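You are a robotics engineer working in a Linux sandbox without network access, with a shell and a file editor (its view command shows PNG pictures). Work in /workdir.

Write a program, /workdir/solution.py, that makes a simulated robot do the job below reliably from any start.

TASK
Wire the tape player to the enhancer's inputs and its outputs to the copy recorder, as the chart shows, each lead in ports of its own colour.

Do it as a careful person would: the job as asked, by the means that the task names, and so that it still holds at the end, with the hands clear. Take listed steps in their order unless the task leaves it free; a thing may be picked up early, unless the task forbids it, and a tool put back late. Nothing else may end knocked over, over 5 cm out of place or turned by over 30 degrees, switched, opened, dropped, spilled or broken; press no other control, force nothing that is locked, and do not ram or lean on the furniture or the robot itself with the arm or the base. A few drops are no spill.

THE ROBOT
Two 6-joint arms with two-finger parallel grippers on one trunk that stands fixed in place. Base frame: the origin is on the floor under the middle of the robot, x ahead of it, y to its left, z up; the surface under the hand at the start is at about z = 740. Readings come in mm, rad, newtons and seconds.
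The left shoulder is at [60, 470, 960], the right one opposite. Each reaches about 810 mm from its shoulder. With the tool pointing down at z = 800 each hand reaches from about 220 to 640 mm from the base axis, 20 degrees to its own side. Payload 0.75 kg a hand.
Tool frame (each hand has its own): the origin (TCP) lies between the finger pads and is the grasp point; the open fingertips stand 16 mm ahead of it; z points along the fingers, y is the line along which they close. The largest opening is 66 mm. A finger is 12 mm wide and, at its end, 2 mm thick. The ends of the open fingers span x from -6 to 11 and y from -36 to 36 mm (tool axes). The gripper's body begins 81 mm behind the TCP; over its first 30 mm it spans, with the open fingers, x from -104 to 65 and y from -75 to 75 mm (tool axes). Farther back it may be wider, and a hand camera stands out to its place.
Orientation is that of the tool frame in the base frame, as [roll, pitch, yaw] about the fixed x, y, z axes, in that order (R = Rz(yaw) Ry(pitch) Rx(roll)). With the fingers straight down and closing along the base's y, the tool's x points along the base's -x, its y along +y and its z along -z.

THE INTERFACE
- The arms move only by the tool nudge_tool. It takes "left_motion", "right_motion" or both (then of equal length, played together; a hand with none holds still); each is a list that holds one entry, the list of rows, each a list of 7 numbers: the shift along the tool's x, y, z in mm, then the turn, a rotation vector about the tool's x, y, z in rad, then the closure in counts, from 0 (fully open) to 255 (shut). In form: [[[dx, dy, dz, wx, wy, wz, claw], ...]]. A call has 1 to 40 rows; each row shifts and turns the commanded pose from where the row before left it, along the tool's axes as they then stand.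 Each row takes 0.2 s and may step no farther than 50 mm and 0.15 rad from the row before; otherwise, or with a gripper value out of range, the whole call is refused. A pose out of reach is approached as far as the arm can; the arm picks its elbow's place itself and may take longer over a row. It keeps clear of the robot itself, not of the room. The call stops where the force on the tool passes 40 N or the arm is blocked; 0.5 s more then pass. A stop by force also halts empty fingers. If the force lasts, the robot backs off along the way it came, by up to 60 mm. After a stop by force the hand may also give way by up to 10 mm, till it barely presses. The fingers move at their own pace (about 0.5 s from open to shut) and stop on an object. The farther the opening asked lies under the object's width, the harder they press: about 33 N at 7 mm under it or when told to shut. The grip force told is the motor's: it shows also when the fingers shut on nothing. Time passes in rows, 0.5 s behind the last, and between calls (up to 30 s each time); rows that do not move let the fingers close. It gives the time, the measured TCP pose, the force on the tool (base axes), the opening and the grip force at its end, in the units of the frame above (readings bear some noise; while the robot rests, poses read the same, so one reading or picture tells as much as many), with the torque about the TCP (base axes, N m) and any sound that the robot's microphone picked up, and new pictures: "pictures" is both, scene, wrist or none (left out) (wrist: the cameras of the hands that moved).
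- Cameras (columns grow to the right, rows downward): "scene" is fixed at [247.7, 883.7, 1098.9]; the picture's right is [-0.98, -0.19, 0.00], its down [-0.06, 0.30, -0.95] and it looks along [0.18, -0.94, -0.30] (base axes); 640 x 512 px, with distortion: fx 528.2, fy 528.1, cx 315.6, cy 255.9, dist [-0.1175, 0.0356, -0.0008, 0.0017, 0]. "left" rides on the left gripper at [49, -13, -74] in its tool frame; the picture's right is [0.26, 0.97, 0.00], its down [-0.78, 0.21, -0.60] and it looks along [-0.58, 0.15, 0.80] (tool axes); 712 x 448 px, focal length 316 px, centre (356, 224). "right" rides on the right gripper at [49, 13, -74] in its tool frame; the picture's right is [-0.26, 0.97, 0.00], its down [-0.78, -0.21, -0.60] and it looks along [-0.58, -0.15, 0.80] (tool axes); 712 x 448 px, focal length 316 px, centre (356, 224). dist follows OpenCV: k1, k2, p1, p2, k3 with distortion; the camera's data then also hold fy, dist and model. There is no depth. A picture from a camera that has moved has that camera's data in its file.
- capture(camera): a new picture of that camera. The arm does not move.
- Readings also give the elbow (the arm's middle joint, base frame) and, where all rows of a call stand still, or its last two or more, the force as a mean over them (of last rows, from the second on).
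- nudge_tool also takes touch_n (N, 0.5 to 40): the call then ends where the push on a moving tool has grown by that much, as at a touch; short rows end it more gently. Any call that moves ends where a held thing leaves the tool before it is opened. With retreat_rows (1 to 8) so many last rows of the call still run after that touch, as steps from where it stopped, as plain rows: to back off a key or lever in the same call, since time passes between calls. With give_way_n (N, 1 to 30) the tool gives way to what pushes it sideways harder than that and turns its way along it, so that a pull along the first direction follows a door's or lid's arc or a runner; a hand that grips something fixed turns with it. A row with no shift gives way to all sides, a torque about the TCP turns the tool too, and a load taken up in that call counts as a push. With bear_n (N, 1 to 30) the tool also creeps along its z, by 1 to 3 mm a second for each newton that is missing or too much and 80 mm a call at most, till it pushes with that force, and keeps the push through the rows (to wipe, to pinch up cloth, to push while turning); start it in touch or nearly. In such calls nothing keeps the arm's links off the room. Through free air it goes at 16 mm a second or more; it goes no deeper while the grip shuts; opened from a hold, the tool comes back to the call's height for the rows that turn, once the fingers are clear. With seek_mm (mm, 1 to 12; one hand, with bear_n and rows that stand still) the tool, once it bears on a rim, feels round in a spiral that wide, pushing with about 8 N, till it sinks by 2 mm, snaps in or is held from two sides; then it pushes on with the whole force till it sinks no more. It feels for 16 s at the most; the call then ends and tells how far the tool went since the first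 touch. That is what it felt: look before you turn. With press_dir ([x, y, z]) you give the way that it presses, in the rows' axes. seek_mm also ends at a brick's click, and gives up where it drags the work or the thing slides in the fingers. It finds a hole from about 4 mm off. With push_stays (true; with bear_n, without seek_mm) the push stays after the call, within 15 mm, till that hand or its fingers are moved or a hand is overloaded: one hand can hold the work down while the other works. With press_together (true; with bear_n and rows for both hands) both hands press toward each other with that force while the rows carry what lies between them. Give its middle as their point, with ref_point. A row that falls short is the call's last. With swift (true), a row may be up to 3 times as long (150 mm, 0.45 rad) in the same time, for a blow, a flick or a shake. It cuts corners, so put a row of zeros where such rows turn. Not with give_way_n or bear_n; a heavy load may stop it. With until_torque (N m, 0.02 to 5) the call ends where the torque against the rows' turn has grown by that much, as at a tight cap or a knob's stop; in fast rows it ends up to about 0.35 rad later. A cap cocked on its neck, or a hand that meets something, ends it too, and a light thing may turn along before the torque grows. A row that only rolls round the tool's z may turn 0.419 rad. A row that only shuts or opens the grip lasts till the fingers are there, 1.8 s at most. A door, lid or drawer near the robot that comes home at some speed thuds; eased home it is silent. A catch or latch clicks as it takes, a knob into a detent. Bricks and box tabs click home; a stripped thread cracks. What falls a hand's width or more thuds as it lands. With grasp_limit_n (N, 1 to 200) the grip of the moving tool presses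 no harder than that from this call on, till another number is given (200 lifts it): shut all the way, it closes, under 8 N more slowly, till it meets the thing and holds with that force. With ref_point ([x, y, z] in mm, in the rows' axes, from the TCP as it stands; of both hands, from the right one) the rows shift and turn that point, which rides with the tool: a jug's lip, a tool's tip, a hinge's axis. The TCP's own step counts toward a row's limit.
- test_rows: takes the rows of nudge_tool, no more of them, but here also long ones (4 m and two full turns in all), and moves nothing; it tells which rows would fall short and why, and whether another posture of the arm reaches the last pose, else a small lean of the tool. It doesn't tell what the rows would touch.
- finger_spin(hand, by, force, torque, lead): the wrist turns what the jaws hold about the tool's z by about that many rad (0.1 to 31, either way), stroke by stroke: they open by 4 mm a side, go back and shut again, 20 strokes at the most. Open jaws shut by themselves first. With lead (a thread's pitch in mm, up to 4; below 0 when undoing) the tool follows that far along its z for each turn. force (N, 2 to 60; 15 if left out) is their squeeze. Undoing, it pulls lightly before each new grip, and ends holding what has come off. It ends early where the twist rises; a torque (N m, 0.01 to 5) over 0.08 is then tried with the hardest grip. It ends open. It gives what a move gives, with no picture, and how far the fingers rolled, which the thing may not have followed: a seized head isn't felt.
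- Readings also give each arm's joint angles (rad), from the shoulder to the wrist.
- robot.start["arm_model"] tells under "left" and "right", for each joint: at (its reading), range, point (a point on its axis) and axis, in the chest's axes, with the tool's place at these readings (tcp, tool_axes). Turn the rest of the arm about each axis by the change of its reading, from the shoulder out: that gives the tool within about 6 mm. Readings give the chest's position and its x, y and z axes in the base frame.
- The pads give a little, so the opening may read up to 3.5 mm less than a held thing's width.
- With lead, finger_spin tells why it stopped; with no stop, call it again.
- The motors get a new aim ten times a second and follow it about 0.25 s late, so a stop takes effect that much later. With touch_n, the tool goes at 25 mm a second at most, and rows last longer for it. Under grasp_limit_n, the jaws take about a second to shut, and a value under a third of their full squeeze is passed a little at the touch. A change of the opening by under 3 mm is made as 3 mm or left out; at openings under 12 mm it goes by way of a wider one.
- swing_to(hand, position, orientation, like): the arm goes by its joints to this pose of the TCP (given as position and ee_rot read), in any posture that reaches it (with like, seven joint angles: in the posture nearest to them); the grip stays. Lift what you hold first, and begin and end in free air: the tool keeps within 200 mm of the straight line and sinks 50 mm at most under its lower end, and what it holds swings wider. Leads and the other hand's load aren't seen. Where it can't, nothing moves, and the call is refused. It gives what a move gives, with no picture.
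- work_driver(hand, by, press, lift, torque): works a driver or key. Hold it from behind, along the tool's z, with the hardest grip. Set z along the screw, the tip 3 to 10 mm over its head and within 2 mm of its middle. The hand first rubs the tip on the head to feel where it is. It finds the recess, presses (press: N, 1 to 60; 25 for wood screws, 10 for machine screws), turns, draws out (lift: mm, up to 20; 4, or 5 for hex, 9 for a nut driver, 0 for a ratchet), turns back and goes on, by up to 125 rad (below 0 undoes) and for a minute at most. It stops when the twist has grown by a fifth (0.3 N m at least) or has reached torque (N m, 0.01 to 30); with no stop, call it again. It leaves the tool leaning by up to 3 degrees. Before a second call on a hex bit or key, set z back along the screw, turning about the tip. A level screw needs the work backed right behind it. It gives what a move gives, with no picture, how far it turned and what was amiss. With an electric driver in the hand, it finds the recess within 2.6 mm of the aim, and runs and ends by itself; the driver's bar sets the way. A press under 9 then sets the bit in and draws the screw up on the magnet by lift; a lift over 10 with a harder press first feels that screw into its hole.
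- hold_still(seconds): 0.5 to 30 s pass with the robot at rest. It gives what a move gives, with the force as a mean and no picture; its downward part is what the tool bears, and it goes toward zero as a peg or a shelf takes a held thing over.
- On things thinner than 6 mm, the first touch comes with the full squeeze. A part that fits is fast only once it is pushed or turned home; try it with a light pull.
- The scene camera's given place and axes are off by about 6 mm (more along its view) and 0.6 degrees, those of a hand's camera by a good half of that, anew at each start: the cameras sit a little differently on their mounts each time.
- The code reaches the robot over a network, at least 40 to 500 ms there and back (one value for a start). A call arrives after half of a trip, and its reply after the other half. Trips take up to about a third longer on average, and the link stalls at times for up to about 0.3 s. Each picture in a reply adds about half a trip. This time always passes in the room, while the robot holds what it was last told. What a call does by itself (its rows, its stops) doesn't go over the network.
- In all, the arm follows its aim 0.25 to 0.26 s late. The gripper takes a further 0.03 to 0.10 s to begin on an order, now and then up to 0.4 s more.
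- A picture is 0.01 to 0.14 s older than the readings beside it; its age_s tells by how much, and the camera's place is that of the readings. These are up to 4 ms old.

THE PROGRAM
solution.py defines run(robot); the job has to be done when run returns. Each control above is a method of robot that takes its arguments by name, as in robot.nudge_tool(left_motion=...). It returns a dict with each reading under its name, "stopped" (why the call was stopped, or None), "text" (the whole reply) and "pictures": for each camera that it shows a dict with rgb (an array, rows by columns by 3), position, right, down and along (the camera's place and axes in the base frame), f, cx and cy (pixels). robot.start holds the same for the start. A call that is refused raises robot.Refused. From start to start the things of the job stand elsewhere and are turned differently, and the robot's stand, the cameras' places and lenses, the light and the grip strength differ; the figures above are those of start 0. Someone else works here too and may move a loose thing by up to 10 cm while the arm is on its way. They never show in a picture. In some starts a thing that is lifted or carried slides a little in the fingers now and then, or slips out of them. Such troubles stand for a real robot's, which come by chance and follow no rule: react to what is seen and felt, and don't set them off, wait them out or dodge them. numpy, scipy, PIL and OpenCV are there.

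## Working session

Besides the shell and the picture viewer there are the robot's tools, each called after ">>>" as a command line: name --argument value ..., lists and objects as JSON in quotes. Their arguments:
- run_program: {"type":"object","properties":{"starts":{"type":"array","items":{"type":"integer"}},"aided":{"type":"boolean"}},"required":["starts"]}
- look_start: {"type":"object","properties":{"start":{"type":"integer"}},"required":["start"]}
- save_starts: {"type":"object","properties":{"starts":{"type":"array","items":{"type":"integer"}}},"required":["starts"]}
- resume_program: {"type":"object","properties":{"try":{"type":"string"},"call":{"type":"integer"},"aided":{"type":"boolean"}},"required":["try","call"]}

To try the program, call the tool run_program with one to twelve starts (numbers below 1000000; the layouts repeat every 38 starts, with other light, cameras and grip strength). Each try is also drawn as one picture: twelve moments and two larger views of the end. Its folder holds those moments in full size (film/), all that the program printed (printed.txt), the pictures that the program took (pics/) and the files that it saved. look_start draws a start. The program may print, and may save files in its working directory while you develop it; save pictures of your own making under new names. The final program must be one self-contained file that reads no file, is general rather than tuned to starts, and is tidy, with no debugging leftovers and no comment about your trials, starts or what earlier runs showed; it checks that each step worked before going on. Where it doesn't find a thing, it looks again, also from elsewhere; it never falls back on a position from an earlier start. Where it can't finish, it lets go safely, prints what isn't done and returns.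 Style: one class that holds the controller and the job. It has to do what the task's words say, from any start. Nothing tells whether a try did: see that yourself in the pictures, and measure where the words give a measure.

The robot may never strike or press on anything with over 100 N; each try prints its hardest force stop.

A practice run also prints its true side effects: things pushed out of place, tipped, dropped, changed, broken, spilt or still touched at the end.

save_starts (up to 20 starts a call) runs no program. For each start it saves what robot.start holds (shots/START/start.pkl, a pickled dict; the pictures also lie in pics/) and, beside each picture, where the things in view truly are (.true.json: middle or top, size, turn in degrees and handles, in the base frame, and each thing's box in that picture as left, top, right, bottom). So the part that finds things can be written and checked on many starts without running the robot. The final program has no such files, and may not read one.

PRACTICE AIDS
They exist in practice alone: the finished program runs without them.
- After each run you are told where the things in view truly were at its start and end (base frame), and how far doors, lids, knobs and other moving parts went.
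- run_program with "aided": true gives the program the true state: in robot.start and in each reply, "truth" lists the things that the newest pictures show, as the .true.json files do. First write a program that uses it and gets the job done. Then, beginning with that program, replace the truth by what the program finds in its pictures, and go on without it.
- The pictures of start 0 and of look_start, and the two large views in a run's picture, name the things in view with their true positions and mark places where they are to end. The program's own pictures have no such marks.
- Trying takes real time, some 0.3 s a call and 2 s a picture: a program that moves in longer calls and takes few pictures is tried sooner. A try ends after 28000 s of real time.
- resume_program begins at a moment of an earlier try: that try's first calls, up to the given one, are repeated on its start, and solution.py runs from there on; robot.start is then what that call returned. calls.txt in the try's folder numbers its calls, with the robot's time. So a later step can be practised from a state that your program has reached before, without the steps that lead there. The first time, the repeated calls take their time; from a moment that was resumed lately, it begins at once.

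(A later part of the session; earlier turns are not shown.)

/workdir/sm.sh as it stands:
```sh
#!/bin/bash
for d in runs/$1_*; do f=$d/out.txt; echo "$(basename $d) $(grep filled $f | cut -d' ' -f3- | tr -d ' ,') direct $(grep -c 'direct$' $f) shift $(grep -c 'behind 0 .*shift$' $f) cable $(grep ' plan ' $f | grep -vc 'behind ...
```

>>> run_program --starts '[60,76,79,80,81,82,83,84,86,89,91,92]'

```text
start 60: the program ran to its end; ended at 1053 s after 626 calls; force stops 1, the hardest at 40 N; side effects: none; picture: runs/029_start60/film.png
truly, at the start (base frame, mm): red lead middle [382.0, 215.0, 743.0]; red plug middle [423.0, 386.0, 746.0], turned 152.0 degrees; red plug middle [335.0, 46.0, 746.0], turned 166.0 degrees; yellow lead middle [345.0, 100.0, 743.0]; yellow plug middle [381.0, 266.0, 746.0], turned 164.0 degrees; yellow plug middle [296.0, -67.0, 746.0], turned 159.0 degrees; white lead middle [497.0, 159.0, 742.0]; white plug middle [464.0, 329.0, 746.0], turned 170.0 degrees; white plug middle [513.0, -15.0, 746.0], turned 180.0 degrees; white lead middle [342.0, -257.0, 742.0]; white plug middle [343.0, -82.0, 746.0], turned 9.0 degrees; white plug middle [328.0, -429.0, 746.0], turned 10.0 degrees; red lead middle [424.0, -252.0, 742.0]; red plug middle [421.0, -77.0, 746.0], turned 11.0 degrees; red plug middle [414.0, -425.0, 746.0], turned 11.0 degrees; yellow lead middle [508.0, -306.0, 742.0]
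truly, at the end (base frame, mm): red lead middle [513.0, 12.0, 800.0]; red plug middle [518.0, 165.0, 790.0], turned -83.0 degrees; red plug middle [589.0, -57.0, 801.0], turned 168.0 degrees; yellow lead middle [511.0, 111.0, 803.0]; yellow plug middle [517.0, 255.0, 790.0], turned 91.0 degrees; yellow plug middle [589.0, -11.0, 801.0], turned 145.0 degrees; white lead middle [508.0, 120.0, 797.0]; white plug middle [518.0, 211.0, 790.0], turned 89.0 degrees; white plug middle [589.0, 34.0, 801.0], turned 152.0 degrees; white lead middle [532.0, -315.0, 817.0]; white plug middle [589.0, -206.0, 801.0], turned -5.0 degrees; white plug middle [530.0, -429.0, 790.0], turned 89.0 degrees; red lead middle [532.0, -252.0, 810.0]; red plug middle [589.0, -161.0, 801.0], turned -12.0 degrees; red plug middle [531.0, -339.0, 790.0], turned 90.0 degrees; yellow lead middle [530.0, -248.0, 808.0]

start 76: the program ran to its end; ended at 1183 s after 657 calls; force stops 0; side effects: none; picture: runs/029_start76/film.png
truly, at the start (base frame, mm): red lead middle [351.0, 226.0, 742.0]; red plug middle [351.0, 399.0, 746.0], turned 165.0 degrees; red plug middle [337.0, 52.0, 746.0], turned 166.0 degrees; yellow lead middle [467.0, 239.0, 743.0]; yellow plug middle [503.0, 405.0, 746.0], turned 169.0 degrees; yellow plug middle [416.0, 72.0, 746.0], turned 177.0 degrees; white lead middle [462.0, 213.0, 743.0]; white plug middle [431.0, 380.0, 746.0], turned -1.0 degrees; white plug middle [495.0, 39.0, 746.0], turned -177.0 degrees; white lead middle [324.0, -284.0, 742.0]; white plug middle [321.0, -110.0, 746.0], turned 11.0 degrees; white plug middle [314.0, -458.0, 746.0], turned 11.0 degrees; red lead middle [390.0, -225.0, 743.0]; red plug middle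 [399.0, -50.0, 746.0], turned 7.0 degrees; red plug middle [367.0, -397.0, 746.0], turned -7.0 degrees; yellow lead middle [463.0, -177.0, 742.0]
truly, at the end (base frame, mm): red lead middle [528.0, 97.0, 816.0]; red plug middle [537.0, 215.0, 790.0], turned 89.0 degrees; red plug middle [561.0, -15.0, 801.0], turned 173.0 degrees; yellow lead middle [512.0, 167.0, 805.0]; yellow plug middle [537.0, 305.0, 790.0], turned 90.0 degrees; yellow plug middle [561.0, 30.0, 801.0], turned 170.0 degrees; white lead middle [529.0, 163.0, 807.0]; white plug middle [537.0, 260.0, 790.0], turned 87.0 degrees; white plug middle [562.0, 75.0, 801.0], turned 176.0 degrees; white lead middle [504.0, -275.0, 798.0]; white plug middle [560.0, -165.0, 801.0], turned -6.0 degrees; white plug middle [514.0, -388.0, 790.0], turned 88.0 degrees; red lead middle [510.0, -208.0, 803.0]; red plug middle [560.0, -120.0, 801.0], turned 2.0 degrees; red plug middle [517.0, -298.0, 790.0], turned 88.0 degrees; yellow lead middle [507.0, -215.0, 811.0]

start 79: the program ran to its end; ended at 971 s after 579 calls; force stops 0; side effects: none; picture: runs/029_start79/film.png
truly, at the start (base frame, mm): red lead middle [301.0, 164.0, 742.0]; red plug middle [294.0, 337.0, 746.0], turned 167.0 degrees; red plug middle [293.0, -11.0, 746.0], turned 168.0 degrees; yellow lead middle [407.0, 106.0, 742.0]; yellow plug middle [409.0, 278.0, 746.0], turned 161.0 degrees; yellow plug middle [389.0, -69.0, 746.0], turned 166.0 degrees; white lead middle [490.0, 146.0, 742.0]; white plug middle [497.0, 326.0, 746.0], turned 154.0 degrees; white plug middle [467.0, -21.0, 746.0], turned 169.0 degrees; white lead middle [355.0, -269.0, 744.0]; white plug middle [357.0, -93.0, 746.0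], turned 168.0 degrees; white plug middle [324.0, -437.0, 746.0], turned 169.0 degrees; red lead middle [350.0, -266.0, 743.0]; red plug middle [314.0, -87.0, 746.0], turned 19.0 degrees; red plug middle [404.0, -440.0, 746.0], turned 36.0 degrees; yellow lead middle [429.0, -302.0, 742.0]
truly, at the end (base frame, mm): red lead middle [515.0, 49.0, 814.0]; red plug middle [537.0, 165.0, 790.0], turned 89.0 degrees; red plug middle [548.0, -64.0, 801.0], turned 159.0 degrees; yellow lead middle [507.0, 117.0, 808.0]; yellow plug middle [536.0, 255.0, 790.0], turned 89.0 degrees; yellow plug middle [545.0, -19.0, 801.0], turned -176.0 degrees; white lead middle [526.0, 95.0, 813.0]; white plug middle [537.0, 210.0, 790.0], turned 89.0 degrees; white plug middle [542.0, 25.0, 801.0], turned 171.0 degrees; white lead middle [492.0, -321.0, 800.0]; white plug middle [560.0, -214.0, 801.0], turned -32.0 degrees; white plug middle [537.0, -435.0, 790.0], turned -108.0 degrees; red lead middle [516.0, -262.0, 807.0]; red plug middle [556.0, -169.0, 801.0], turned -18.0 degrees; red plug middle [537.0, -345.0, 790.0], turned 91.0 degrees; yellow lead middle [513.0, -259.0, 806.0]

start 80: the program ran to its end; ended at 1170 s after 652 calls; force stops 0; side effects: none; picture: runs/029_start80/film.png
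truly, at the start (base frame, mm): red lead middle [244.0, 311.0, 742.0]; red plug middle [256.0, 484.0, 746.0], turned 161.0 degrees; red plug middle [217.0, 138.0, 746.0], turned 162.0 degrees; yellow lead middle [307.0, 254.0, 742.0]; yellow plug middle [316.0, 426.0, 746.0], turned 159.0 degrees; yellow plug middle [282.0, 80.0, 746.0], turned 164.0 degrees; white lead middle [416.0, 305.0, 742.0]; white plug middle [416.0, 478.0, 746.0], turned 159.0 degrees; white plug middle [398.0, 131.0, 746.0], turned 169.0 degrees; white lead middle [212.0, -218.0, 742.0]; white plug middle [209.0, -41.0, 746.0], turned 115.0 degrees; white plug middle [203.0, -396.0, 746.0], turned 11.0 degrees; red lead middle [281.0, -167.0, 743.0]; red plug middle [284.0, 5.0, 746.0], turned 13.0 degrees; red plug middle [250.0, -336.0, 746.0], turned -11.0 degrees; yellow lead middle [368.0, -191.0, 742.0]
truly, at the end (base frame, mm): red lead middle [430.0, 150.0, 815.0]; red plug middle [430.0, 262.0, 790.0], turned 87.0 degrees; red plug middle [483.0, 40.0, 801.0], turned -174.0 degrees; yellow lead middle [429.0, 218.0, 805.0]; yellow plug middle [434.0, 352.0, 790.0], turned 87.0 degrees; yellow plug middle [483.0, 85.0, 801.0], turned -180.0 degrees; white lead middle [438.0, 212.0, 814.0]; white plug middle [432.0, 307.0, 790.0], turned 87.0 degrees; white plug middle [483.0, 130.0, 801.0], turned 180.0 degrees; white lead middle [413.0, -209.0, 810.0]; white plug middle [483.0, -110.0, 801.0], turned 12.0 degrees; white plug middle [428.0, -326.0, 790.0], turned 91.0 degrees; red lead middle [426.0, -153.0, 808.0]; red plug middle [483.0, -65.0, 801.0], turned -6.0 degrees; red plug middle [426.0, -236.0, 790.0], turned 92.0 degrees; yellow lead middle [424.0, -165.0, 808.0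]

start 81: the program ran to its end; ended at 1656 s after 822 calls; force stops 0; side effects: none; picture: runs/029_start81/film.png
truly, at the start (base frame, mm): red lead middle [237.0, 218.0, 742.0]; red plug middle [202.0, 388.0, 746.0], turned 176.0 degrees; red plug middle [260.0, 45.0, 746.0], turned 175.0 degrees; yellow lead middle [246.0, 187.0, 743.0]; yellow plug middle [296.0, 351.0, 746.0], turned 152.0 degrees; yellow plug middle [189.0, 20.0, 746.0], turned 47.0 degrees; white lead middle [344.0, 275.0, 742.0]; white plug middle [302.0, 443.0, 746.0], turned 172.0 degrees; white plug middle [369.0, 101.0, 746.0], turned -178.0 degrees; white lead middle [224.0, -207.0, 742.0]; white plug middle [232.0, -32.0, 746.0], turned 9.0 degrees; white plug middle [204.0, -379.0, 746.0], turned 8.0 degrees; red lead middle [304.0, -141.0, 742.0]; red plug middle [319.0, 33.0, 746.0], turned 6.0 degrees; red plug middle [275.0, -313.0, 746.0], turned 2.0 degrees; yellow lead middle [389.0, -206.0, 742.0]
truly, at the end (base frame, mm): red lead middle [424.0, 174.0, 800.0]; red plug middle [425.0, 262.0, 790.0], turned 97.0 degrees; red plug middle [458.0, 30.0, 801.0], turned -8.0 degrees; yellow lead middle [415.0, 211.0, 802.0]; yellow plug middle [415.0, 351.0, 790.0], turned 95.0 degrees; yellow plug middle [459.0, 75.0, 801.0], turned 154.0 degrees; white lead middle [431.0, 206.0, 807.0]; white plug middle [420.0, 307.0, 790.0], turned 94.0 degrees; white plug middle [460.0, 120.0, 801.0], turned 173.0 degrees; white lead middle [407.0, -222.0, 811.0]; white plug middle [455.0, -120.0, 801.0], turned 12.0 degrees; white plug middle [422.0, -333.0, 790.0], turned 88.0 degrees; red lead middle [418.0, -162.0, 803.0]; red plug middle [456.0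, -75.0, 801.0], turned 4.0 degrees; red plug middle [425.0, -243.0, 790.0], turned 90.0 degrees; yellow lead middle [410.0, -160.0, 808.0]

start 82: the program ran to its end; ended at 904 s after 541 calls; force stops 0; side effects: none; picture: runs/029_start82/film.png
truly, at the start (base frame, mm): red lead middle [241.0, 237.0, 742.0]; red plug middle [226.0, 410.0, 746.0], turned 170.0 degrees; red plug middle [243.0, 62.0, 746.0], turned 171.0 degrees; yellow lead middle [337.0, 306.0, 742.0]; yellow plug middle [339.0, 479.0, 746.0], turned 161.0 degrees; yellow plug middle [320.0, 132.0, 746.0], turned 166.0 degrees; white lead middle [397.0, 266.0, 742.0]; white plug middle [400.0, 439.0, 746.0], turned 158.0 degrees; white plug middle [377.0, 92.0, 746.0], turned 168.0 degrees; white lead middle [268.0, -205.0, 744.0]; white plug middle [271.0, -36.0, 746.0], turned -6.0 degrees; white plug middle [271.0, -376.0, 746.0], turned 7.0 degrees; red lead middle [324.0, -139.0, 743.0]; red plug middle [313.0, 29.0, 746.0], turned 26.0 degrees; red plug middle [333.0, -303.0, 747.0], turned 9.0 degrees; yellow lead middle [406.0, -163.0, 742.0]
truly, at the end (base frame, mm): red lead middle [469.0, 209.0, 822.0]; red plug middle [487.0, 315.0, 790.0], turned 90.0 degrees; red plug middle [512.0, 96.0, 801.0], turned -98.0 degrees; yellow lead middle [467.0, 271.0, 802.0]; yellow plug middle [486.0, 405.0, 790.0], turned 90.0 degrees; yellow plug middle [518.0, 141.0, 801.0], turned -173.0 degrees; white lead middle [492.0, 268.0, 805.0]; white plug middle [487.0, 360.0, 790.0], turned 90.0 degrees; white plug middle [524.0, 185.0, 801.0], turned -174.0 degrees; white lead middle [456.0, -165.0, 802.0]; white plug middle [493.0, -53.0, 801.0], turned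 8.0 degrees; white plug middle [487.0, -285.0, 790.0], turned 91.0 degrees; red lead middle [461.0, -100.0, 814.0]; red plug middle [499.0, -8.0, 801.0], turned -66.0 degrees; red plug middle [486.0, -195.0, 790.0], turned 90.0 degrees; yellow lead middle [457.0, -103.0, 807.0]

start 83: the program ran to its end; ended at 1480 s after 784 calls; force stops 0; side effects: none; picture: runs/029_start83/film.png
truly, at the start (base frame, mm): red lead middle [341.0, 278.0, 747.0]; red plug middle [392.0, 445.0, 746.0], turned 144.0 degrees; red plug middle [269.0, 120.0, 747.0], turned -156.0 degrees; yellow lead middle [325.0, 168.0, 742.0]; yellow plug middle [354.0, 338.0, 746.0], turned 77.0 degrees; yellow plug middle [281.0, -2.0, 746.0], turned 157.0 degrees; white lead middle [386.0, 151.0, 742.0]; white plug middle [389.0, 324.0, 746.0], turned 145.0 degrees; white plug middle [366.0, -23.0, 746.0], turned 167.0 degrees; white lead middle [270.0, -257.0, 742.0]; white plug middle [269.0, -82.0, 746.0], turned 9.0 degrees; white plug middle [257.0, -429.0, 746.0], turned 10.0 degrees; red lead middle [458.0, -201.0, 743.0]; red plug middle [447.0, -25.0, 746.0], turned 12.0 degrees; red plug middle [457.0, -378.0, 747.0], turned -134.0 degrees; yellow lead middle [442.0, -283.0, 743.0]
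truly, at the end (base frame, mm): red lead middle [477.0, 95.0, 817.0]; red plug middle [475.0, 209.0, 790.0], turned 92.0 degrees; red plug middle [524.0, -5.0, 801.0], turned -174.0 degrees; yellow lead middle [462.0, 180.0, 805.0]; yellow plug middle [465.0, 298.0, 790.0], turned 96.0 degrees; yellow plug middle [526.0, 40.0, 801.0], turned -26.0 degrees; white lead middle [464.0, 155.0, 806.0]; white plug middle [470.0, 254.0, 790.0], turned 93.0 degrees; white plug middle [528.0, 85.0, 801.0], turned 174.0 degrees; white lead middle [472.0, -270.0, 805.0]; white plug middle [517.0, -155.0, 801.0], turned -2.0 degrees; white plug middle [480.0, -389.0, 790.0], turned 93.0 degrees; red lead middle [466.0, -185.0, 790.0]; red plug middle [520.0, -110.0, 801.0], turned 0.0 degrees; red plug middle [477.0, -300.0, 790.0], turned 92.0 degrees; yellow lead middle [467.0, -207.0, 796.0]

start 84: the program ran to its end; ended at 1228 s after 609 calls; force stops 0; side effects: none; picture: runs/029_start84/film.png
truly, at the start (base frame, mm): red lead middle [263.0, 95.0, 742.0]; red plug middle [285.0, 267.0, 746.0], turned 157.0 degrees; red plug middle [227.0, -76.0, 746.0], turned 158.0 degrees; yellow lead middle [324.0, 158.0, 744.0]; yellow plug middle [338.0, 331.0, 746.0], turned 156.0 degrees; yellow plug middle [296.0, -14.0, 746.0], turned -6.0 degrees; white lead middle [463.0, 134.0, 742.0]; white plug middle [465.0, 310.0, 746.0], turned 109.0 degrees; white plug middle [461.0, -38.0, 746.0], turned 172.0 degrees; white lead middle [337.0, -171.0, 744.0]; white plug middle [369.0, 2.0, 746.0], turned -1.0 degrees; white plug middle [290.0, -339.0, 746.0], turned -14.0 degrees; red lead middle [312.0, -264.0, 743.0]; red plug middle [296.0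, -91.0, 747.0], turned -1.0 degrees; red plug middle [315.0, -437.0, 746.0], turned 20.0 degrees; yellow lead middle [403.0, -269.0, 742.0]
truly, at the end (base frame, mm): red lead middle [486.0, 100.0, 817.0]; red plug middle [487.0, 215.0, 790.0], turned 90.0 degrees; red plug middle [528.0, -6.0, 801.0], turned -172.0 degrees; yellow lead middle [464.0, 171.0, 806.0]; yellow plug middle [487.0, 305.0, 790.0], turned 89.0 degrees; yellow plug middle [528.0, 39.0, 801.0], turned 175.0 degrees; white lead middle [491.0, 167.0, 811.0]; white plug middle [487.0, 260.0, 790.0], turned 88.0 degrees; white plug middle [528.0, 84.0, 801.0], turned 176.0 degrees; white lead middle [474.0, -268.0, 814.0]; white plug middle [526.0, -156.0, 801.0], turned -9.0 degrees; white plug middle [474.0, -385.0, 790.0], turned 88.0 degrees; red lead middle [475.0, -204.0, 811.0]; red plug middle [527.0, -111.0, 801.0], turned -13.0 degrees; red plug middle [477.0, -295.0, 790.0], turned 89.0 degrees; yellow lead middle [472.0, -199.0, 808.0]

start 86: the program ran to its end; ended at 1121 s after 628 calls; force stops 0; side effects: none; picture: runs/029_start86/film.png
truly, at the start (base frame, mm): red lead middle [258.0, 114.0, 742.0]; red plug middle [241.0, 287.0, 746.0], turned 170.0 degrees; red plug middle [261.0, -61.0, 746.0], turned 172.0 degrees; yellow lead middle [371.0, 137.0, 743.0]; yellow plug middle [361.0, 305.0, 746.0], turned 161.0 degrees; yellow plug middle [371.0, -32.0, 746.0], turned -177.0 degrees; white lead middle [417.0, 69.0, 743.0]; white plug middle [407.0, 248.0, 747.0], turned -179.0 degrees; white plug middle [422.0, -110.0, 746.0], turned 173.0 degrees; white lead middle [274.0, -316.0, 742.0]; white plug middle [306.0, -144.0, 746.0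], turned -2.0 degrees; white plug middle [229.0, -483.0, 746.0], turned -1.0 degrees; red lead middle [356.0, -314.0, 742.0]; red plug middle [364.0, -139.0, 746.0], turned 11.0 degrees; red plug middle [338.0, -486.0, 746.0], turned 8.0 degrees; yellow lead middle [443.0, -375.0, 742.0]
truly, at the end (base frame, mm): red lead middle [468.0, -7.0, 814.0]; red plug middle [482.0, 109.0, 790.0], turned -90.0 degrees; red plug middle [507.0, -119.0, 801.0], turned 171.0 degrees; yellow lead middle [462.0, 71.0, 815.0]; yellow plug middle [484.0, 199.0, 790.0], turned 84.0 degrees; yellow plug middle [503.0, -74.0, 801.0], turned -80.0 degrees; white lead middle [457.0, 64.0, 806.0]; white plug middle [483.0, 155.0, 790.0], turned 89.0 degrees; white plug middle [499.0, -30.0, 801.0], turned 164.0 degrees; white lead middle [468.0, -373.0, 822.0]; white plug middle [519.0, -269.0, 801.0], turned -8.0 degrees; white plug middle [487.0, -485.0, 790.0], turned -90.0 degrees; red lead middle [475.0, -312.0, 810.0]; red plug middle [516.0, -224.0, 801.0], turned -17.0 degrees; red plug middle [486.0, -395.0, 790.0], turned 91.0 degrees; yellow lead middle [470.0, -312.0, 808.0]

start 89: the program ran to its end; ended at 1671 s after 830 calls; force stops 0; side effects: none; picture: runs/029_start89/film.png
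truly, at the start (base frame, mm): red lead middle [267.0, 151.0, 742.0]; red plug middle [261.0, 324.0, 746.0], turned 166.0 degrees; red plug middle [259.0, -24.0, 746.0], turned 168.0 degrees; yellow lead middle [313.0, 121.0, 743.0]; yellow plug middle [300.0, 292.0, 746.0], turned 138.0 degrees; yellow plug middle [309.0, -56.0, 746.0], turned 171.0 degrees; white lead middle [355.0, 182.0, 743.0]; white plug middle [336.0, 353.0, 746.0], turned 160.0 degrees; white plug middle [354.0, 6.0, 746.0], turned 175.0 degrees; white lead middle [245.0, -355.0, 743.0]; white plug middle [229.0, -183.0, 747.0], turned -7.0 degrees; white plug middle [253.0, -526.0, 746.0], turned 16.0 degrees; red lead middle [276.0, -281.0, 743.0]; red plug middle [245.0, -111.0, 746.0], turned 17.0 degrees; red plug middle [281.0, -451.0, 747.0], turned -15.0 degrees; yellow lead middle [347.0, -315.0, 742.0]
truly, at the end (base frame, mm): red lead middle [422.0, 53.0, 813.0]; red plug middle [437.0, 165.0, 790.0], turned 66.0 degrees; red plug middle [464.0, -52.0, 801.0], turned -179.0 degrees; yellow lead middle [425.0, 125.0, 807.0]; yellow plug middle [437.0, 255.0, 790.0], turned 89.0 degrees; yellow plug middle [467.0, -7.0, 801.0], turned -139.0 degrees; white lead middle [404.0, 101.0, 783.0]; white plug middle [437.0, 210.0, 790.0], turned 89.0 degrees; white plug middle [470.0, 38.0, 801.0], turned 168.0 degrees; white lead middle [408.0, -314.0, 798.0]; white plug middle [453.0, -202.0, 801.0], turned -2.0 degrees; white plug middle [417.0, -432.0, 790.0], turned 84.0 degrees; red lead middle [422.0, -250.0, 809.0]; red plug middle [456.0, -157.0, 801.0], turned 1.0 degrees; red plug middle [428.0, -343.0, 790.0], turned 84.0 degrees; yellow lead middle [416.0, -247.0,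 805.0]

start 91: the program ran to its end; ended at 1044 s after 591 calls; force stops 0; side effects: none; picture: runs/029_start91/film.png
truly, at the start (base frame, mm): red lead middle [259.0, 89.0, 742.0]; red plug middle [255.0, 262.0, 746.0], turned 166.0 degrees; red plug middle [250.0, -86.0, 746.0], turned 168.0 degrees; yellow lead middle [410.0, 154.0, 744.0]; yellow plug middle [342.0, 312.0, 746.0], turned -171.0 degrees; yellow plug middle [455.0, -16.0, 746.0], turned 32.0 degrees; white lead middle [370.0, 110.0, 743.0]; white plug middle [390.0, 281.0, 747.0], turned 176.0 degrees; white plug middle [331.0, -62.0, 746.0], turned 163.0 degrees; white lead middle [310.0, -343.0, 742.0]; white plug middle [308.0, -173.0, 746.0], turned 8.0 degrees; white plug middle [312.0, -514.0, 746.0], turned 16.0 degrees; red lead middle [364.0, -338.0, 742.0]; red plug middle [368.0, -151.0, 746.0], turned 38.0 degrees; red plug middle [366.0, -519.0, 746.0], turned 21.0 degrees; yellow lead middle [423.0, -276.0, 744.0]
truly, at the end (base frame, mm): red lead middle [476.0, 52.0, 814.0]; red plug middle [468.0, 170.0, 790.0], turned 57.0 degrees; red plug middle [533.0, -60.0, 801.0], turned 156.0 degrees; yellow lead middle [470.0, 127.0, 815.0]; yellow plug middle [476.0, 260.0, 790.0], turned 86.0 degrees; yellow plug middle [533.0, -15.0, 801.0], turned 171.0 degrees; white lead middle [482.0, 119.0, 814.0]; white plug middle [472.0, 215.0, 790.0], turned 84.0 degrees; white plug middle [533.0, 30.0, 801.0], turned 177.0 degrees; white lead middle [474.0, -321.0, 801.0]; white plug middle [533.0, -210.0, 801.0], turned -7.0 degrees; white plug middle [487.0, -435.0, 790.0], turned 90.0 degrees; red lead middle [484.0, -258.0, 810.0]; red plug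 middle [533.0, -165.0, 801.0], turned -13.0 degrees; red plug middle [487.0, -345.0, 790.0], turned 90.0 degrees; yellow lead middle [481.0, -254.0, 808.0]

start 92: the program ran to its end; ended at 1041 s after 561 calls; force stops 0; side effects: none; picture: runs/029_start92/film.png
truly, at the start (base frame, mm): red lead middle [263.0, 70.0, 742.0]; red plug middle [284.0, 242.0, 746.0], turned 157.0 degrees; red plug middle [227.0, -101.0, 746.0], turned 159.0 degrees; yellow lead middle [380.0, 156.0, 743.0]; yellow plug middle [396.0, 328.0, 746.0], turned 154.0 degrees; yellow plug middle [348.0, -16.0, 746.0], turned 172.0 degrees; white lead middle [425.0, 77.0, 743.0]; white plug middle [448.0, 246.0, 747.0], turned 173.0 degrees; white plug middle [384.0, -92.0, 746.0], turned 160.0 degrees; white lead middle [265.0, -290.0, 742.0]; white plug middle [273.0, -115.0, 746.0], turned 6.0 degrees; white plug middle [243.0, -462.0, 746.0], turned 7.0 degrees; red lead middle [355.0, -285.0, 742.0]; red plug middle [333.0, -111.0, 746.0], turned 17.0 degrees; red plug middle [363.0, -458.0, 746.0], turned 17.0 degrees; yellow lead middle [448.0, -368.0, 742.0]
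truly, at the end (base frame, mm): red lead middle [469.0, -5.0, 809.0]; red plug middle [470.0, 111.0, 790.0], turned -87.0 degrees; red plug middle [516.0, -115.0, 801.0], turned 131.0 degrees; yellow lead middle [466.0, 65.0, 807.0]; yellow plug middle [469.0, 201.0, 790.0], turned 90.0 degrees; yellow plug middle [519.0, -70.0, 801.0], turned 169.0 degrees; white lead middle [479.0, 59.0, 813.0]; white plug middle [469.0, 156.0, 790.0], turned 90.0 degrees; white plug middle [522.0, -26.0, 801.0], turned 179.0 degrees; white lead middle [463.0, -373.0, 820.0]; white plug middle [505.0, -265.0, 801.0], turned -17.0 degrees; white plug middle [486.0, -485.0, 790.0], turned -91.0 degrees; red lead middle [471.0, -308.0, 809.0]; red plug middle [508.0, -220.0, 801.0], turned -21.0 degrees; red plug middle [487.0, -395.0, 790.0], turned 90.0 degrees; yellow lead middle [468.0, -307.0, 808.0]
```

```bash
cd /workdir && wc -l job.py && ./sm.sh 029 2>&1 | tail -60
```

```text
1339 job.py
029_start60 [111111111111] direct 12 shift 2 cable 1 pushes 15 snaps 12 noplan 0 0 541 ! ['stopped in row 1 (left hand): the force on the tool passed 
029_start76 [111111111111] direct 12 shift 6 cable 0 pushes 12 snaps 12 noplan 0 0 
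029_start79 [111111111111] direct 12 shift 1 cable 0 pushes 14 snaps 12 noplan 0 0 
029_start80 [111111111111] direct 12 shift 5 cable 0 pushes 13 snaps 12 noplan 0 0 
029_start81 [111111111111] direct 12 shift 3 cable 1 pushes 16 snaps 12 noplan 0 0 
029_start82 [111111111111] direct 12 shift 1 cable 0 pushes 12 snaps 12 noplan 0 0 
029_start83 [111111111111] direct 12 shift 3 cable 3 pushes 15 snaps 12 noplan 0 0 
029_start84 [111111111111] direct 12 shift 2 cable 0 pushes 15 snaps 12 noplan 0 0 
029_start86 [111111111111] direct 12 shift 3 cable 1 pushes 13 snaps 12 noplan 0 0 
029_start89 [111111111111] direct 13 shift 2 cable 2 pushes 24 snaps 12 noplan 0 0 
029_start91 [111111111111] direct 12 shift 3 cable 0 pushes 12 snaps 12 noplan 0 0 
029_start92 [111111111111] direct 12 shift 2 cable 0 pushes 12 snaps 12 noplan 0 0 
```

```bash
cd /workdir && sed -n 1,420p job.py
```

```text
"""Wires the tape player to the enhancer's inputs and the enhancer's outputs to the copy recorder."""
from functools import lru_cache
from itertools import islice, product

import cv2
import numpy as np
from scipy.spatial.transform import Rotation

HANDS = {'left': 1, 'right': -1}
COLOURS = ('red', 'yellow', 'white')
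GLARE = np.array([0, 0.2, 0.4])
ROWS = ('the player', "the enhancer's inputs", "the enhancer's outputs", 'the recorder')
UP = np.array([0., 0., 1.])

UPPER_ARM, FOREARM, HAND_LENGTH, UPPER_ARM_BEND = 305.9, 300.0, 199.7, 0.1958
SHOULDER = np.array([60., 470., 960.])
JOINTS = [0, 1, 3, 4, 5, 6]
FLANGE = np.array([[0., 0., 1.], [0., 1., 0.], [-1., 0., 0.]])
ELBOW = (0.4, 2.75)
PARKED = np.array([0.0, -0.2, 1.7, 0.0, 1.6, 0.0])

TABLE = 740.0
PORT_HEIGHT = 790.0
DISC = 24.5
TIP = 26.0
OVERVIEWS = (((150, 380, -12, 30), (280, 300, -15, 28), (40, 320, -25, 22)),
             ((380, 330, 0, 25), (200, 280, 15, 28), (-20, 340, -45, 20), (100, 300, -10, 10)))
SWEEP = ((110, -30, 330, -45, 10), (250, -30, 330, -110, 0), (250, 330, 370, -90, -30), (110, 400, 370, -90, -30))
SKEWS = (0, -10, 10, -20, 20)
PITCH = 45.0
STIFFNESS = 1000 * np.array([70, 250, 240, 50, 70, 10.4])
OPEN, AJAR, SHUT = 0, 145, 255
BACKLASH = np.radians([0.9, 2.6, 1.9, 1.2, 1.0, 1.2])
LYING = 746.5
CABLE = 400
CHART_CORNER, CHART_SIZE = np.array([120, -700]), (600, 1400)
ERROR_SPREAD = np.r_[np.radians([2.0] * 6), [2.5] * 3, np.radians([0.4] * 3)]


def unit(v):
    return v / np.maximum(np.linalg.norm(v, axis=-1, keepdims=True), 1e-9)


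def turn(axis, angle):
    """Rotation matrices about a coordinate axis."""
    angle = np.asarray(angle, float)
    m = np.zeros(angle.shape + (3, 3))
    j, k = (axis + 1) % 3, (axis + 2) % 3
    m[..., axis, axis] = 1
    m[..., j, j] = m[..., k, k] = np.cos(angle)
    m[..., k, j] = np.sin(angle)
    m[..., j, k] = -np.sin(angle)
    return m


def spin(vector):
    return Rotation.from_rotvec(vector).as_matrix()


def basis(z):
    """Axes whose third is z."""
    x = unit(np.cross([0., 1., 0.], z))
    return np.array([x, np.cross(z, x), z]).T


def box(origin, axes, low, high):
    """A box as its middle, its axes and its half sizes."""
    return origin + axes @ np.add(low, high) / 2, axes, np.subtract(high, low) / 2


def row_frame(row):
    """The middle of a row of ports, and axes that point into its device, to the left and up."""
    across = unit((row[0]['place'] - row[-1]['place']) * [1, 1, 0])
    return (row[0]['place'] + row[-1]['place']) / 2, np.array([np.cross(across, UP), across, UP]).T


def attitude(heading, lean, roll=0.0):
    """Tool axes with the fingers down, leaning toward a heading and rolled about it (degrees)."""
    heading, lean, roll = np.radians([heading, lean, roll])
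    return turn(2, heading) @ turn(0, roll) @ turn(1, -lean) @ np.diag([-1., 1., -1.])


def forward(hand, q):
    """Place and axes of the tool at the joint angles q."""
    side, q = HANDS[hand], np.asarray(q)
    pitch = q[..., 1] + q[..., 2] - np.pi / 2
    out = UPPER_ARM * np.sin(q[..., 1] + UPPER_ARM_BEND) + FOREARM * np.cos(pitch)
    up = UPPER_ARM * np.cos(q[..., 1] + UPPER_ARM_BEND) - FOREARM * np.sin(pitch)
    axes = (turn(2, -side * q[..., 0]) @ turn(1, pitch) @ turn(0, -side * q[..., 3])
            @ turn(1, q[..., 4]) @ turn(0, -side * q[..., 5]) @ FLANGE)
    wrist = np.stack([out * np.cos(q[..., 0]), -side * out * np.sin(q[..., 0]), up], -1)
    return SHOULDER * [1, side, 1] + wrist + HAND_LENGTH * axes[..., 2], axes


def inverse(hand, place, axes):
    """Joint angles for a pose of the tool, elbow up and wrist bent down; None if out of reach."""
    side = HANDS[hand]
    wrist = place - HAND_LENGTH * axes[:, 2] - SHOULDER * [1, side, 1]
    span = np.linalg.norm(wrist)
    if not 150 < span < UPPER_ARM + FOREARM - 4:
        return None
    azimuth = np.arctan2(wrist[1], wrist[0])
    rise = np.arcsin(wrist[2] / span)
    shoulder = np.pi / 2 - rise - UPPER_ARM_BEND - np.arccos(
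        (UPPER_ARM ** 2 + span ** 2 - FOREARM ** 2) / (2 * UPPER_ARM * span))
    pitch = np.arccos((FOREARM ** 2 + span ** 2 - UPPER_ARM ** 2) / (2 * FOREARM * span)) - rise
    m = (turn(2, azimuth) @ turn(1, pitch)).T @ axes @ FLANGE.T
    return np.array([-side * azimuth, shoulder, pitch + np.pi / 2 - shoulder,
                     -side * np.arctan2(m[1, 0], -m[2, 0]), np.arccos(np.clip(m[0, 0], -1, 1)),
                     -side * np.arctan2(m[0, 1], m[0, 2])])


def finger_corners(side, opening):
    """Corners of one finger in the tool frame, at its end, its shoulder and its root."""
    return np.array([[(x, side * (opening / 2 + y), z) for x, y in ((low, 0), (high, 0), (high, thick), (low, thick))]
                     for low, high, thick, z in ((-3, 10, 2, 16), (-25, 30, 27, -45), (-20, 22, 27, -72))], float)


@lru_cache
def hand_shape(side, opening):
    """Points on the sides of the fingers, their rail, the cameras and the wrist, in the tool frame."""
    def block(xs, ys, zs):
        return [[(xs[i], ys[j], z) for i, j in ((0, 0), (1, 0), (1, 1), (0, 1))] for z in zs]

    parts = [finger_corners(1, opening), finger_corners(-1, opening), block((-20, 20), (-76, 76), (-75, -97)),
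             block((40, 66), (-13 * side - 12, -13 * side + 12), (-70, -96)),
             block((-115, -40), (-24, 24), (-95, -135)), block((-35, 30), (-30, 30), (-97, -225))]
    def spread(a, b):
        return np.linspace(a, b, 2 + int(np.abs(b - a).max() / 14))

    rings = [ring for part in map(np.array, parts) for a, b in zip(part, part[1:]) for ring in spread(a, b)]
    return np.vstack([spread(a, b)[:-1] for ring in rings for a, b in zip(ring, np.roll(ring, 1, 0))])


def best_of(plans):
    return max(plans, key=lambda plan: plan['rating'], default=None)


def sample(image, pixels):
    """The image's values at fractional pixels."""
    grid = np.asarray(pixels, np.float32).reshape(-1, pixels.shape[-2], 2)
    values = cv2.remap(image, grid, None, cv2.INTER_LINEAR, borderMode=cv2.BORDER_REPLICATE)
    return values.reshape(pixels.shape[:-1] + image.shape[2:])


def find_discs(rgb, focal, centre):
    """The ports' coloured discs in a picture, as (colour, middle over the focal length, distance)."""
    image = rgb.astype(np.float32)
    red = cv2.GaussianBlur(image[..., 0], (0, 0), 0.6)
    angles = np.linspace(0, 2 * np.pi, 40, endpoint=False)
    circle = np.c_[np.cos(angles), np.sin(angles)]
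    discs = []
    for level in (45, 60, 80, 105, 135, 170, 210):
        contours, tree = cv2.findContours((red > level).astype(np.uint8), cv2.RETR_CCOMP, cv2.CHAIN_APPROX_NONE)
        for contour, node in zip(contours, tree[0] if contours else []):
            if node[3] >= 0 or not 24 < len(contour) < 420:
                continue
            middle, size, tilt = cv2.fitEllipse(contour)
            middle, size = np.array(middle), np.array(size)
            if not (size.min() > max(6, 0.33 * size.max()) and 11 < size.max() < 130):
                continue
            shape = turn(2, np.radians(tilt))[:2, :2] * (size / 2 + 0.5)
            radii = np.linalg.norm((contour[:, 0] - middle) @ np.linalg.inv(shape).T, axis=1)
            if radii.std() * np.sqrt(size.prod()) / 2 > 0.45 + 0.006 * size.max():
                continue
            if any(np.linalg.norm(other[1] * focal + centre - middle) < size.min() / 2 for other in discs):
                continue
            rim = circle @ shape.T
            hole, inner, outer, around = (sample(image, middle + np.multiply.outer(k, rim)).reshape(-1, 3)
                                          for k in ([0, 0.08, 0.16], [0.44], [0.84], [1.3]))
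            r, g, b = np.median(np.vstack([inner, outer]), 0)
            if (r < 1.5 * np.percentile(around[:, 0], 75) or np.percentile(inner[:, 0], 25) < 0.55 * r
                    or hole[:, 0].min() > 0.85 * r):
                continue
            steps = np.linspace(0.8, 1.25, 19)
            fall = np.clip(-np.diff(sample(red, middle + steps[:, None] * rim[:, None])), 0, None) ** 2 + 1e-6
            edge = fall @ (steps[1:] + steps[:-1]) / 2 / fall.sum(1)
            outline = middle + edge[:, None] * rim - centre
            middle = np.array(cv2.fitEllipse(outline.astype(np.float32))[0]) / focal
            rays = unit(np.c_[outline, np.full(len(outline), focal)]) @ basis(unit(np.r_[middle, 1]))
            width = max(cv2.fitEllipse((1000 * rays[:, :2] / rays[:, 2:]).astype(np.float32))[1]) / 1000
            colour = 'red' if g < 0.45 * r else 'yellow' if b < 0.45 * g else 'white'
            discs.append((colour, middle, DISC / width))
    return discs


def ramp(x, low, high):
    return np.clip((x - low) / (high - low), 0, 1)


def direction(heading):
    return np.stack([np.cos(heading), np.sin(heading)], -1)


def on_chart(chart, places):
    """The chart's values at places on the table."""
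    return sample(chart, (places[..., :2] - CHART_CORNER)[..., ::-1])


def patch(along, across):
    return np.array([(a, b) for a in along for b in across], float)


def around(chart, thing, part):
    """The chart's values on a patch that is laid out along and across a plug or a piece of cable."""
    return on_chart(chart, thing['place'][:2] + part @ turn(2, -thing['heading'])[:2, :2])


def crowding(chart, thing, margin=0):
    """How much of the room that the fingers need about a plug or a piece of cable is taken by other leads."""
    number, own = COLOURS.index(thing['colour']), 5 if thing['behind'] else 10 + margin
    part = patch(range(-8 - 2 * margin, 9), range(-15 - margin, 16 + margin))
    tints = ramp(around(chart, thing, part)[:, :3], 0.4, 0.8)
    tints[np.abs(part[:, 1]) < own, number] = 0
    return tints.max(1).mean()


def find_plugs(chart, least=1.02):
    """Plugs lying on the table: a coloured body with a dark boot and a cable at its back."""
    parts = (patch(range(-11, 12, 2), (-4, -2, 0, 2, 4)), patch(range(-12, 13, 3), (-11, -9, 9, 11)),
             patch((16, 18, 20), (-5, -4, 4, 5)), patch((-16, -18, -20), (-6, -5, 5, 6)),
             patch((-17, -19, -21), (-1, 1)), patch((-27, -30, -33), (-3, -1.5, 0, 1.5, 3)))

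    def match(number, poses):
        ahead, aside = direction(poses[:, 2:]), direction(poses[:, 2:] + np.pi / 2)
        body, flanks, front, back, boot, cable = (
            on_chart(chart, poses[:, None, :2] + part[:, :1] * ahead + part[:, 1:] * aside) for part in parts)
        filled = np.minimum(1, body[..., number] + 0.7 * (body[..., :3].sum(2) - body[..., number])).mean(1)
        shape = filled - 0.7 * flanks[..., number].mean(1) - 0.25 * (front + back)[..., number].mean(1)
        tail = 0.6 * (boot[..., 3] - boot[..., number]).mean(1) + 0.4 * cable[..., number].reshape(-1, 3, 5).max(2).mean(1)
        return shape + 0.3 * tail, shape

    plugs = []
    for number, colour in enumerate(COLOURS):
        bulk = cv2.GaussianBlur(chart[..., number], (0, 0), 4)
        for peak in np.argwhere((bulk > 0.5) & (bulk == cv2.dilate(bulk, np.ones((9, 9), np.uint8)))):
            pose = np.r_[peak + CHART_CORNER, 0]
            for shifts, turns in ((np.arange(-8, 9, 2), np.arange(0, 360, 15)), (np.arange(-2, 2.1, 0.5), np.arange(-12, 13, 2))):
                poses = pose + np.stack(np.meshgrid(shifts, shifts, np.radians(turns)), -1).reshape(-1, 3)
                score, shape = match(number, poses)
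                best = score.argmax()
                pose = poses[best]
            if shape[best] > least - 0.25 and score[best] > least:
                near = np.exp((score - score[best]) / 0.01)
                pose = near @ poses / near.sum()
                plugs.append(dict(colour=colour, place=np.r_[pose[:2], LYING], heading=pose[2], behind=0, score=score[best]))
    plugs.sort(key=lambda plug: -plug['score'])
    return [plug for i, plug in enumerate(plugs)
            if all(np.linalg.norm(plug['place'] - better['place']) > 11 for better in plugs[:i])]


def trace(chart, plug):
    """The course of a plug's cable, as far as it can be seen, in steps of five millimetres."""
    number = COLOURS.index(plug['colour'])
    own = cv2.GaussianBlur(chart[..., number], (0, 0), 1.0)
    hidden = np.maximum(chart[..., :3].sum(2) - chart[..., number], 1 - chart[..., 4])
    gain = np.maximum(1.5 * ramp(own, 0.05, 0.7) - 0.8, 0.6 * np.minimum(hidden, 1) - 0.8).astype(np.float32)
    bends = np.radians([-27, -16, -7, 0, 7, 16, 27])
    headings, scores = np.array([plug['heading'] + np.pi]), np.zeros(1)
    paths = (plug['place'][:2] + 23 * direction(headings))[:, None]
    best = 0, paths[0]
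    for _ in range(CABLE // 5):
        headings = (headings[:, None] + bends).ravel()
        paths = np.repeat(paths, len(bends), 0)
        ends = paths[:, -1] + 5 * direction(headings)
        scores = (scores[:, None] - 2 * bends ** 2).ravel() + on_chart(gain, ends)
        scores -= 2 * (np.linalg.norm(paths[:, :-2] - ends[:, None], axis=2) < 5).any(1)
        order = np.argsort(-scores)
        cells = np.c_[ends // 2, headings % (2 * np.pi) // 0.2][order]
        keep = order[np.sort(np.unique(cells, axis=0, return_index=True)[1])[:120]]
        headings, scores, paths = headings[keep], scores[keep], np.concatenate([paths[keep], ends[keep, None]], 1)
        if scores[0] > best[0]:
            best = scores[0], paths[0]
        elif scores[0] < best[0] - 5:
            break
    return best[1]


def find_pieces(chart, colour):
    """Straight pieces of cable of one colour, each taken both ways."""
    tint = cv2.GaussianBlur(chart[..., COLOURS.index(colour)], (0, 0), 1.0)
    cells = np.argwhere(tint > 0.5)
    cells = cells[np.argsort(-tint[tuple(cells.T)])]
    headings, pieces = np.radians(np.arange(0, 180, 10)), []
    for place in cells[np.unique(cells // 15, axis=0, return_index=True)[1]] + CHART_CORNER:
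        filled = on_chart(tint, place + direction(headings)[:, None] * np.arange(-14, 15, 2)[:, None]).mean(1)
        if filled.max() > 0.55:
            pieces += [dict(colour=colour, place=np.r_[place, TABLE + 2], heading=headings[filled.argmax()] + flip, behind=CABLE)
                       for flip in (0, np.pi)]
    return pieces


def tail(plug, length):
    """Points every millimetre along a plug and so much of its cable."""
    course = np.vstack([plug['place'][:2] + np.outer(np.arange(12, -19, -5), direction(plug['heading'])), plug['cable'][:length // 5]])
    return np.linspace(course[:-1], course[1:], 5, endpoint=False, axis=1).reshape(-1, 2)


def lies_on(chart, upper, lower):
    """Whether one plug, or the cable behind it, lies on another lead near its plug, or so close to that as to hinder the fingers."""
    if upper['colour'] == lower['colour']:
        return False
    under = tail(lower, 230)
    gaps = np.linalg.norm(under[:, None] - tail(upper, 100), axis=2)
    if gaps.min() > 2:
        return gaps[:23].min() < 12 or gaps[:, :23].min() < 8
    tints = on_chart(chart, under[gaps.min(1) < gaps.min() + 1.5])[:, :3].mean(0) - GLARE
    return tints[COLOURS.index(upper['colour'])] > tints[COLOURS.index(lower['colour'])]


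def plug_outline(middles, axes):
    """Pieces of a plug's outline as a camera sees them: their middles, their normals away from the colour, their lengths."""
    toward = np.sum(middles * axes, 1, keepdims=True) * axes - middles
    graze = np.arccos(np.minimum(6.5 / np.linalg.norm(toward, axis=1, keepdims=True), 1))
    toward = unit(toward)
    aside = np.cross(axes, toward)
    places, steps = [], []
    for count, along, radius, angle in (
            (8, (-13, 12), (6.5, 6.5), (graze, graze)), (8, (12, -13), (6.5, 6.5), (-graze, -graze)),
            (10, (13, 13), (6.4, 6.4), (graze, -graze)), (5, (-13.6, -13.6), (6.4, 6.4), (2.5, graze)),
            (5, (-13.6, -13.6), (6.4, 6.4), (-graze, -2.5)), (10, (-14, -14), (3.95, 3.95), (-1.7, 1.7)),
            (2, (-14, -18), (3.95, 3.55), (1.7, 1.7)), (2, (-18, -14), (3.55, 3.95), (-1.7, -1.7)),
            (5, (-24.6, -24.6), (1.9, 1.9), (1.5, -1.5))):
        part = np.linspace(0, 1, count + 1)
        along, radius, angle = ((first + part * (last - first))[..., None] for first, last in (along, radius, angle))
        points = (middles[:, None] + along * axes[:, None]
                  + radius * (np.cos(angle) * toward[:, None] + np.sin(angle) * aside[:, None]))
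        points = points[..., :2] / points[..., 2:]
        places.append((points[:, 1:] + points[:, :-1]) / 2)
        steps.append(np.diff(points, axis=1))
    steps = np.hstack(steps)
    return np.hstack(places), unit(steps[..., ::-1] * [-1, 1]), np.linalg.norm(steps, axis=2)


def fit_plug(view, colour, middle, axis, moves, tilts):
    """Fits a plug's outline to a picture, shifting and tilting a guess by multiples of the given vectors."""
    r, g, b = np.moveaxis(view['rgb'].astype(np.float32), 2, 0)
    tint = np.maximum({'red': r - 1.45 * g, 'yellow': g - 1.5 * b, 'white': b}[colour], 0)
    layers = np.dstack([r, g, b, tint])
    random = np.random.default_rng(0)
    mean, spread = np.zeros(len(moves) + len(tilts)), np.eye(len(moves) + len(tilts))
    for width in (3, 2.5, 2, 2, 1.5, 1.5, 1, 1, 1, 1):
        image = cv2.GaussianBlur(layers, (0, 0), 0.6 * width)
        x = random.multivariate_normal(mean, spread, 4000 if width > 2 else 800)
        outline, normals, lengths = plug_outline(middle + x[:, :len(moves)] @ moves, unit(axis + x[:, len(moves):] @ tilts))
        pixels = outline * view['focal'] + view['centre']
        step = sample(image, pixels - width * normals) - sample(image, pixels + width * normals)
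        edges = sum(rise / (np.abs(rise) + 20) for rise in (step[..., 3], np.linalg.norm(step[..., :3], axis=2) / 1.5))
        contrast = (edges * lengths).sum(1) / (lengths.sum(1) + 0.3)
        best = np.argsort(0.004 * (x ** 2).sum(1) - contrast)[:60]
        mean, spread = x[best].mean(0), 1.8 * np.cov(x[best].T)
    return middle + mean[:len(moves)] @ moves, unit(axis + mean[len(moves):] @ tilts), contrast[best].mean()


class Job:
    def __init__(self, robot):
        self.robot = robot
        self.state = robot.start
        self.aim = {hand: None for hand in HANDS}
        self.claw = {hand: 0 for hand in HANDS}
        self.error = {hand: np.zeros(12) for hand in HANDS}
        self.limits, self.given_mount, self.views = {}, {}, []
        self.rows, self.ports, self.laid, self.missed = [], [], [], []
        self.unchecked, self.working, self.source, self.snapped = set(), None, None, False
        for hand in HANDS:
            self.limits[hand] = np.array(robot.start['arm_model'][hand]['range'])[JOINTS]
            picture = robot.start['pictures'][hand]
            axes = Rotation.from_euler('xyz', robot.start[hand + '_ee_rot']).as_matrix()
            self.given_mount[hand] = (axes.T @ (np.array(picture['position']) - robot.start[hand + '_position']),
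                                      axes.T @ np.array([picture['right'], picture['down'], picture['along']]).T)
            self.keep(hand, picture)

    def order(self, control, **arguments):
        """Gives the robot an order and listens for a plug snapping into its port or coming out of it."""
        reply = getattr(self.robot, control)(**arguments)
        if extra(reply) not in ([], ['taken'], ['heard: snap']):
            log('    !', extra(reply))
        self.snapped |= 'snap' in str(reply.get('heard'))
        if 'pop' in str(reply.get('heard')):
            self.unchecked.update(HANDS)
        return reply

    def reading(self, hand):
        return np.array(self.state[hand + '_joint angles'])[JOINTS]

    def joints(self, hand):
        return self.reading(hand) + self.error[hand][:6]

    def mount(self, hand, error=None):
        error = self.error[hand] if error is None else error
        place, axes = self.given_mount[hand]
        return place + error[6:9], spin(error[9:]) @ axes

    def keep(self, hand, picture):
        centre = np.array([picture['cx'], picture['cy']])
        view = dict(hand=hand, reading=self.reading(hand), opening=self.state[hand + '_grip_width'],
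                    rgb=picture['rgb'], focal=picture['f'], centre=centre,
                    discs=find_discs(picture['rgb'], picture['f'], centre))
        self.views.append(view)
        return view

    def look(self, hand):
        return self.keep(hand, self.order('capture', camera=hand)['pictures'][hand])

    def camera(self, view):
        hand = view['hand']
        place, axes = forward(hand, view['reading'] + self.error[hand][:6])
        offset, turned = self.mount(hand)
        return place + axes @ offset, axes @ turned

    def solve(self, hand, place, axes):
        """Joint angles for a pose, if they are within their ranges and the arm is neither folded nor its wrist straight or flipped."""
        q = inverse(hand, place, axes)
        if q is None or q[2] > ELBOW[1] or abs(q[3]) > 2.3 or q[4] < 0.3:
            return None
        low, high = self.limits[hand].T
        reading = q - self.error[hand][:6]
        return q if np.all((reading > low + 0.05) & (reading < high - 0.05)) else None

    def devices(self):
```

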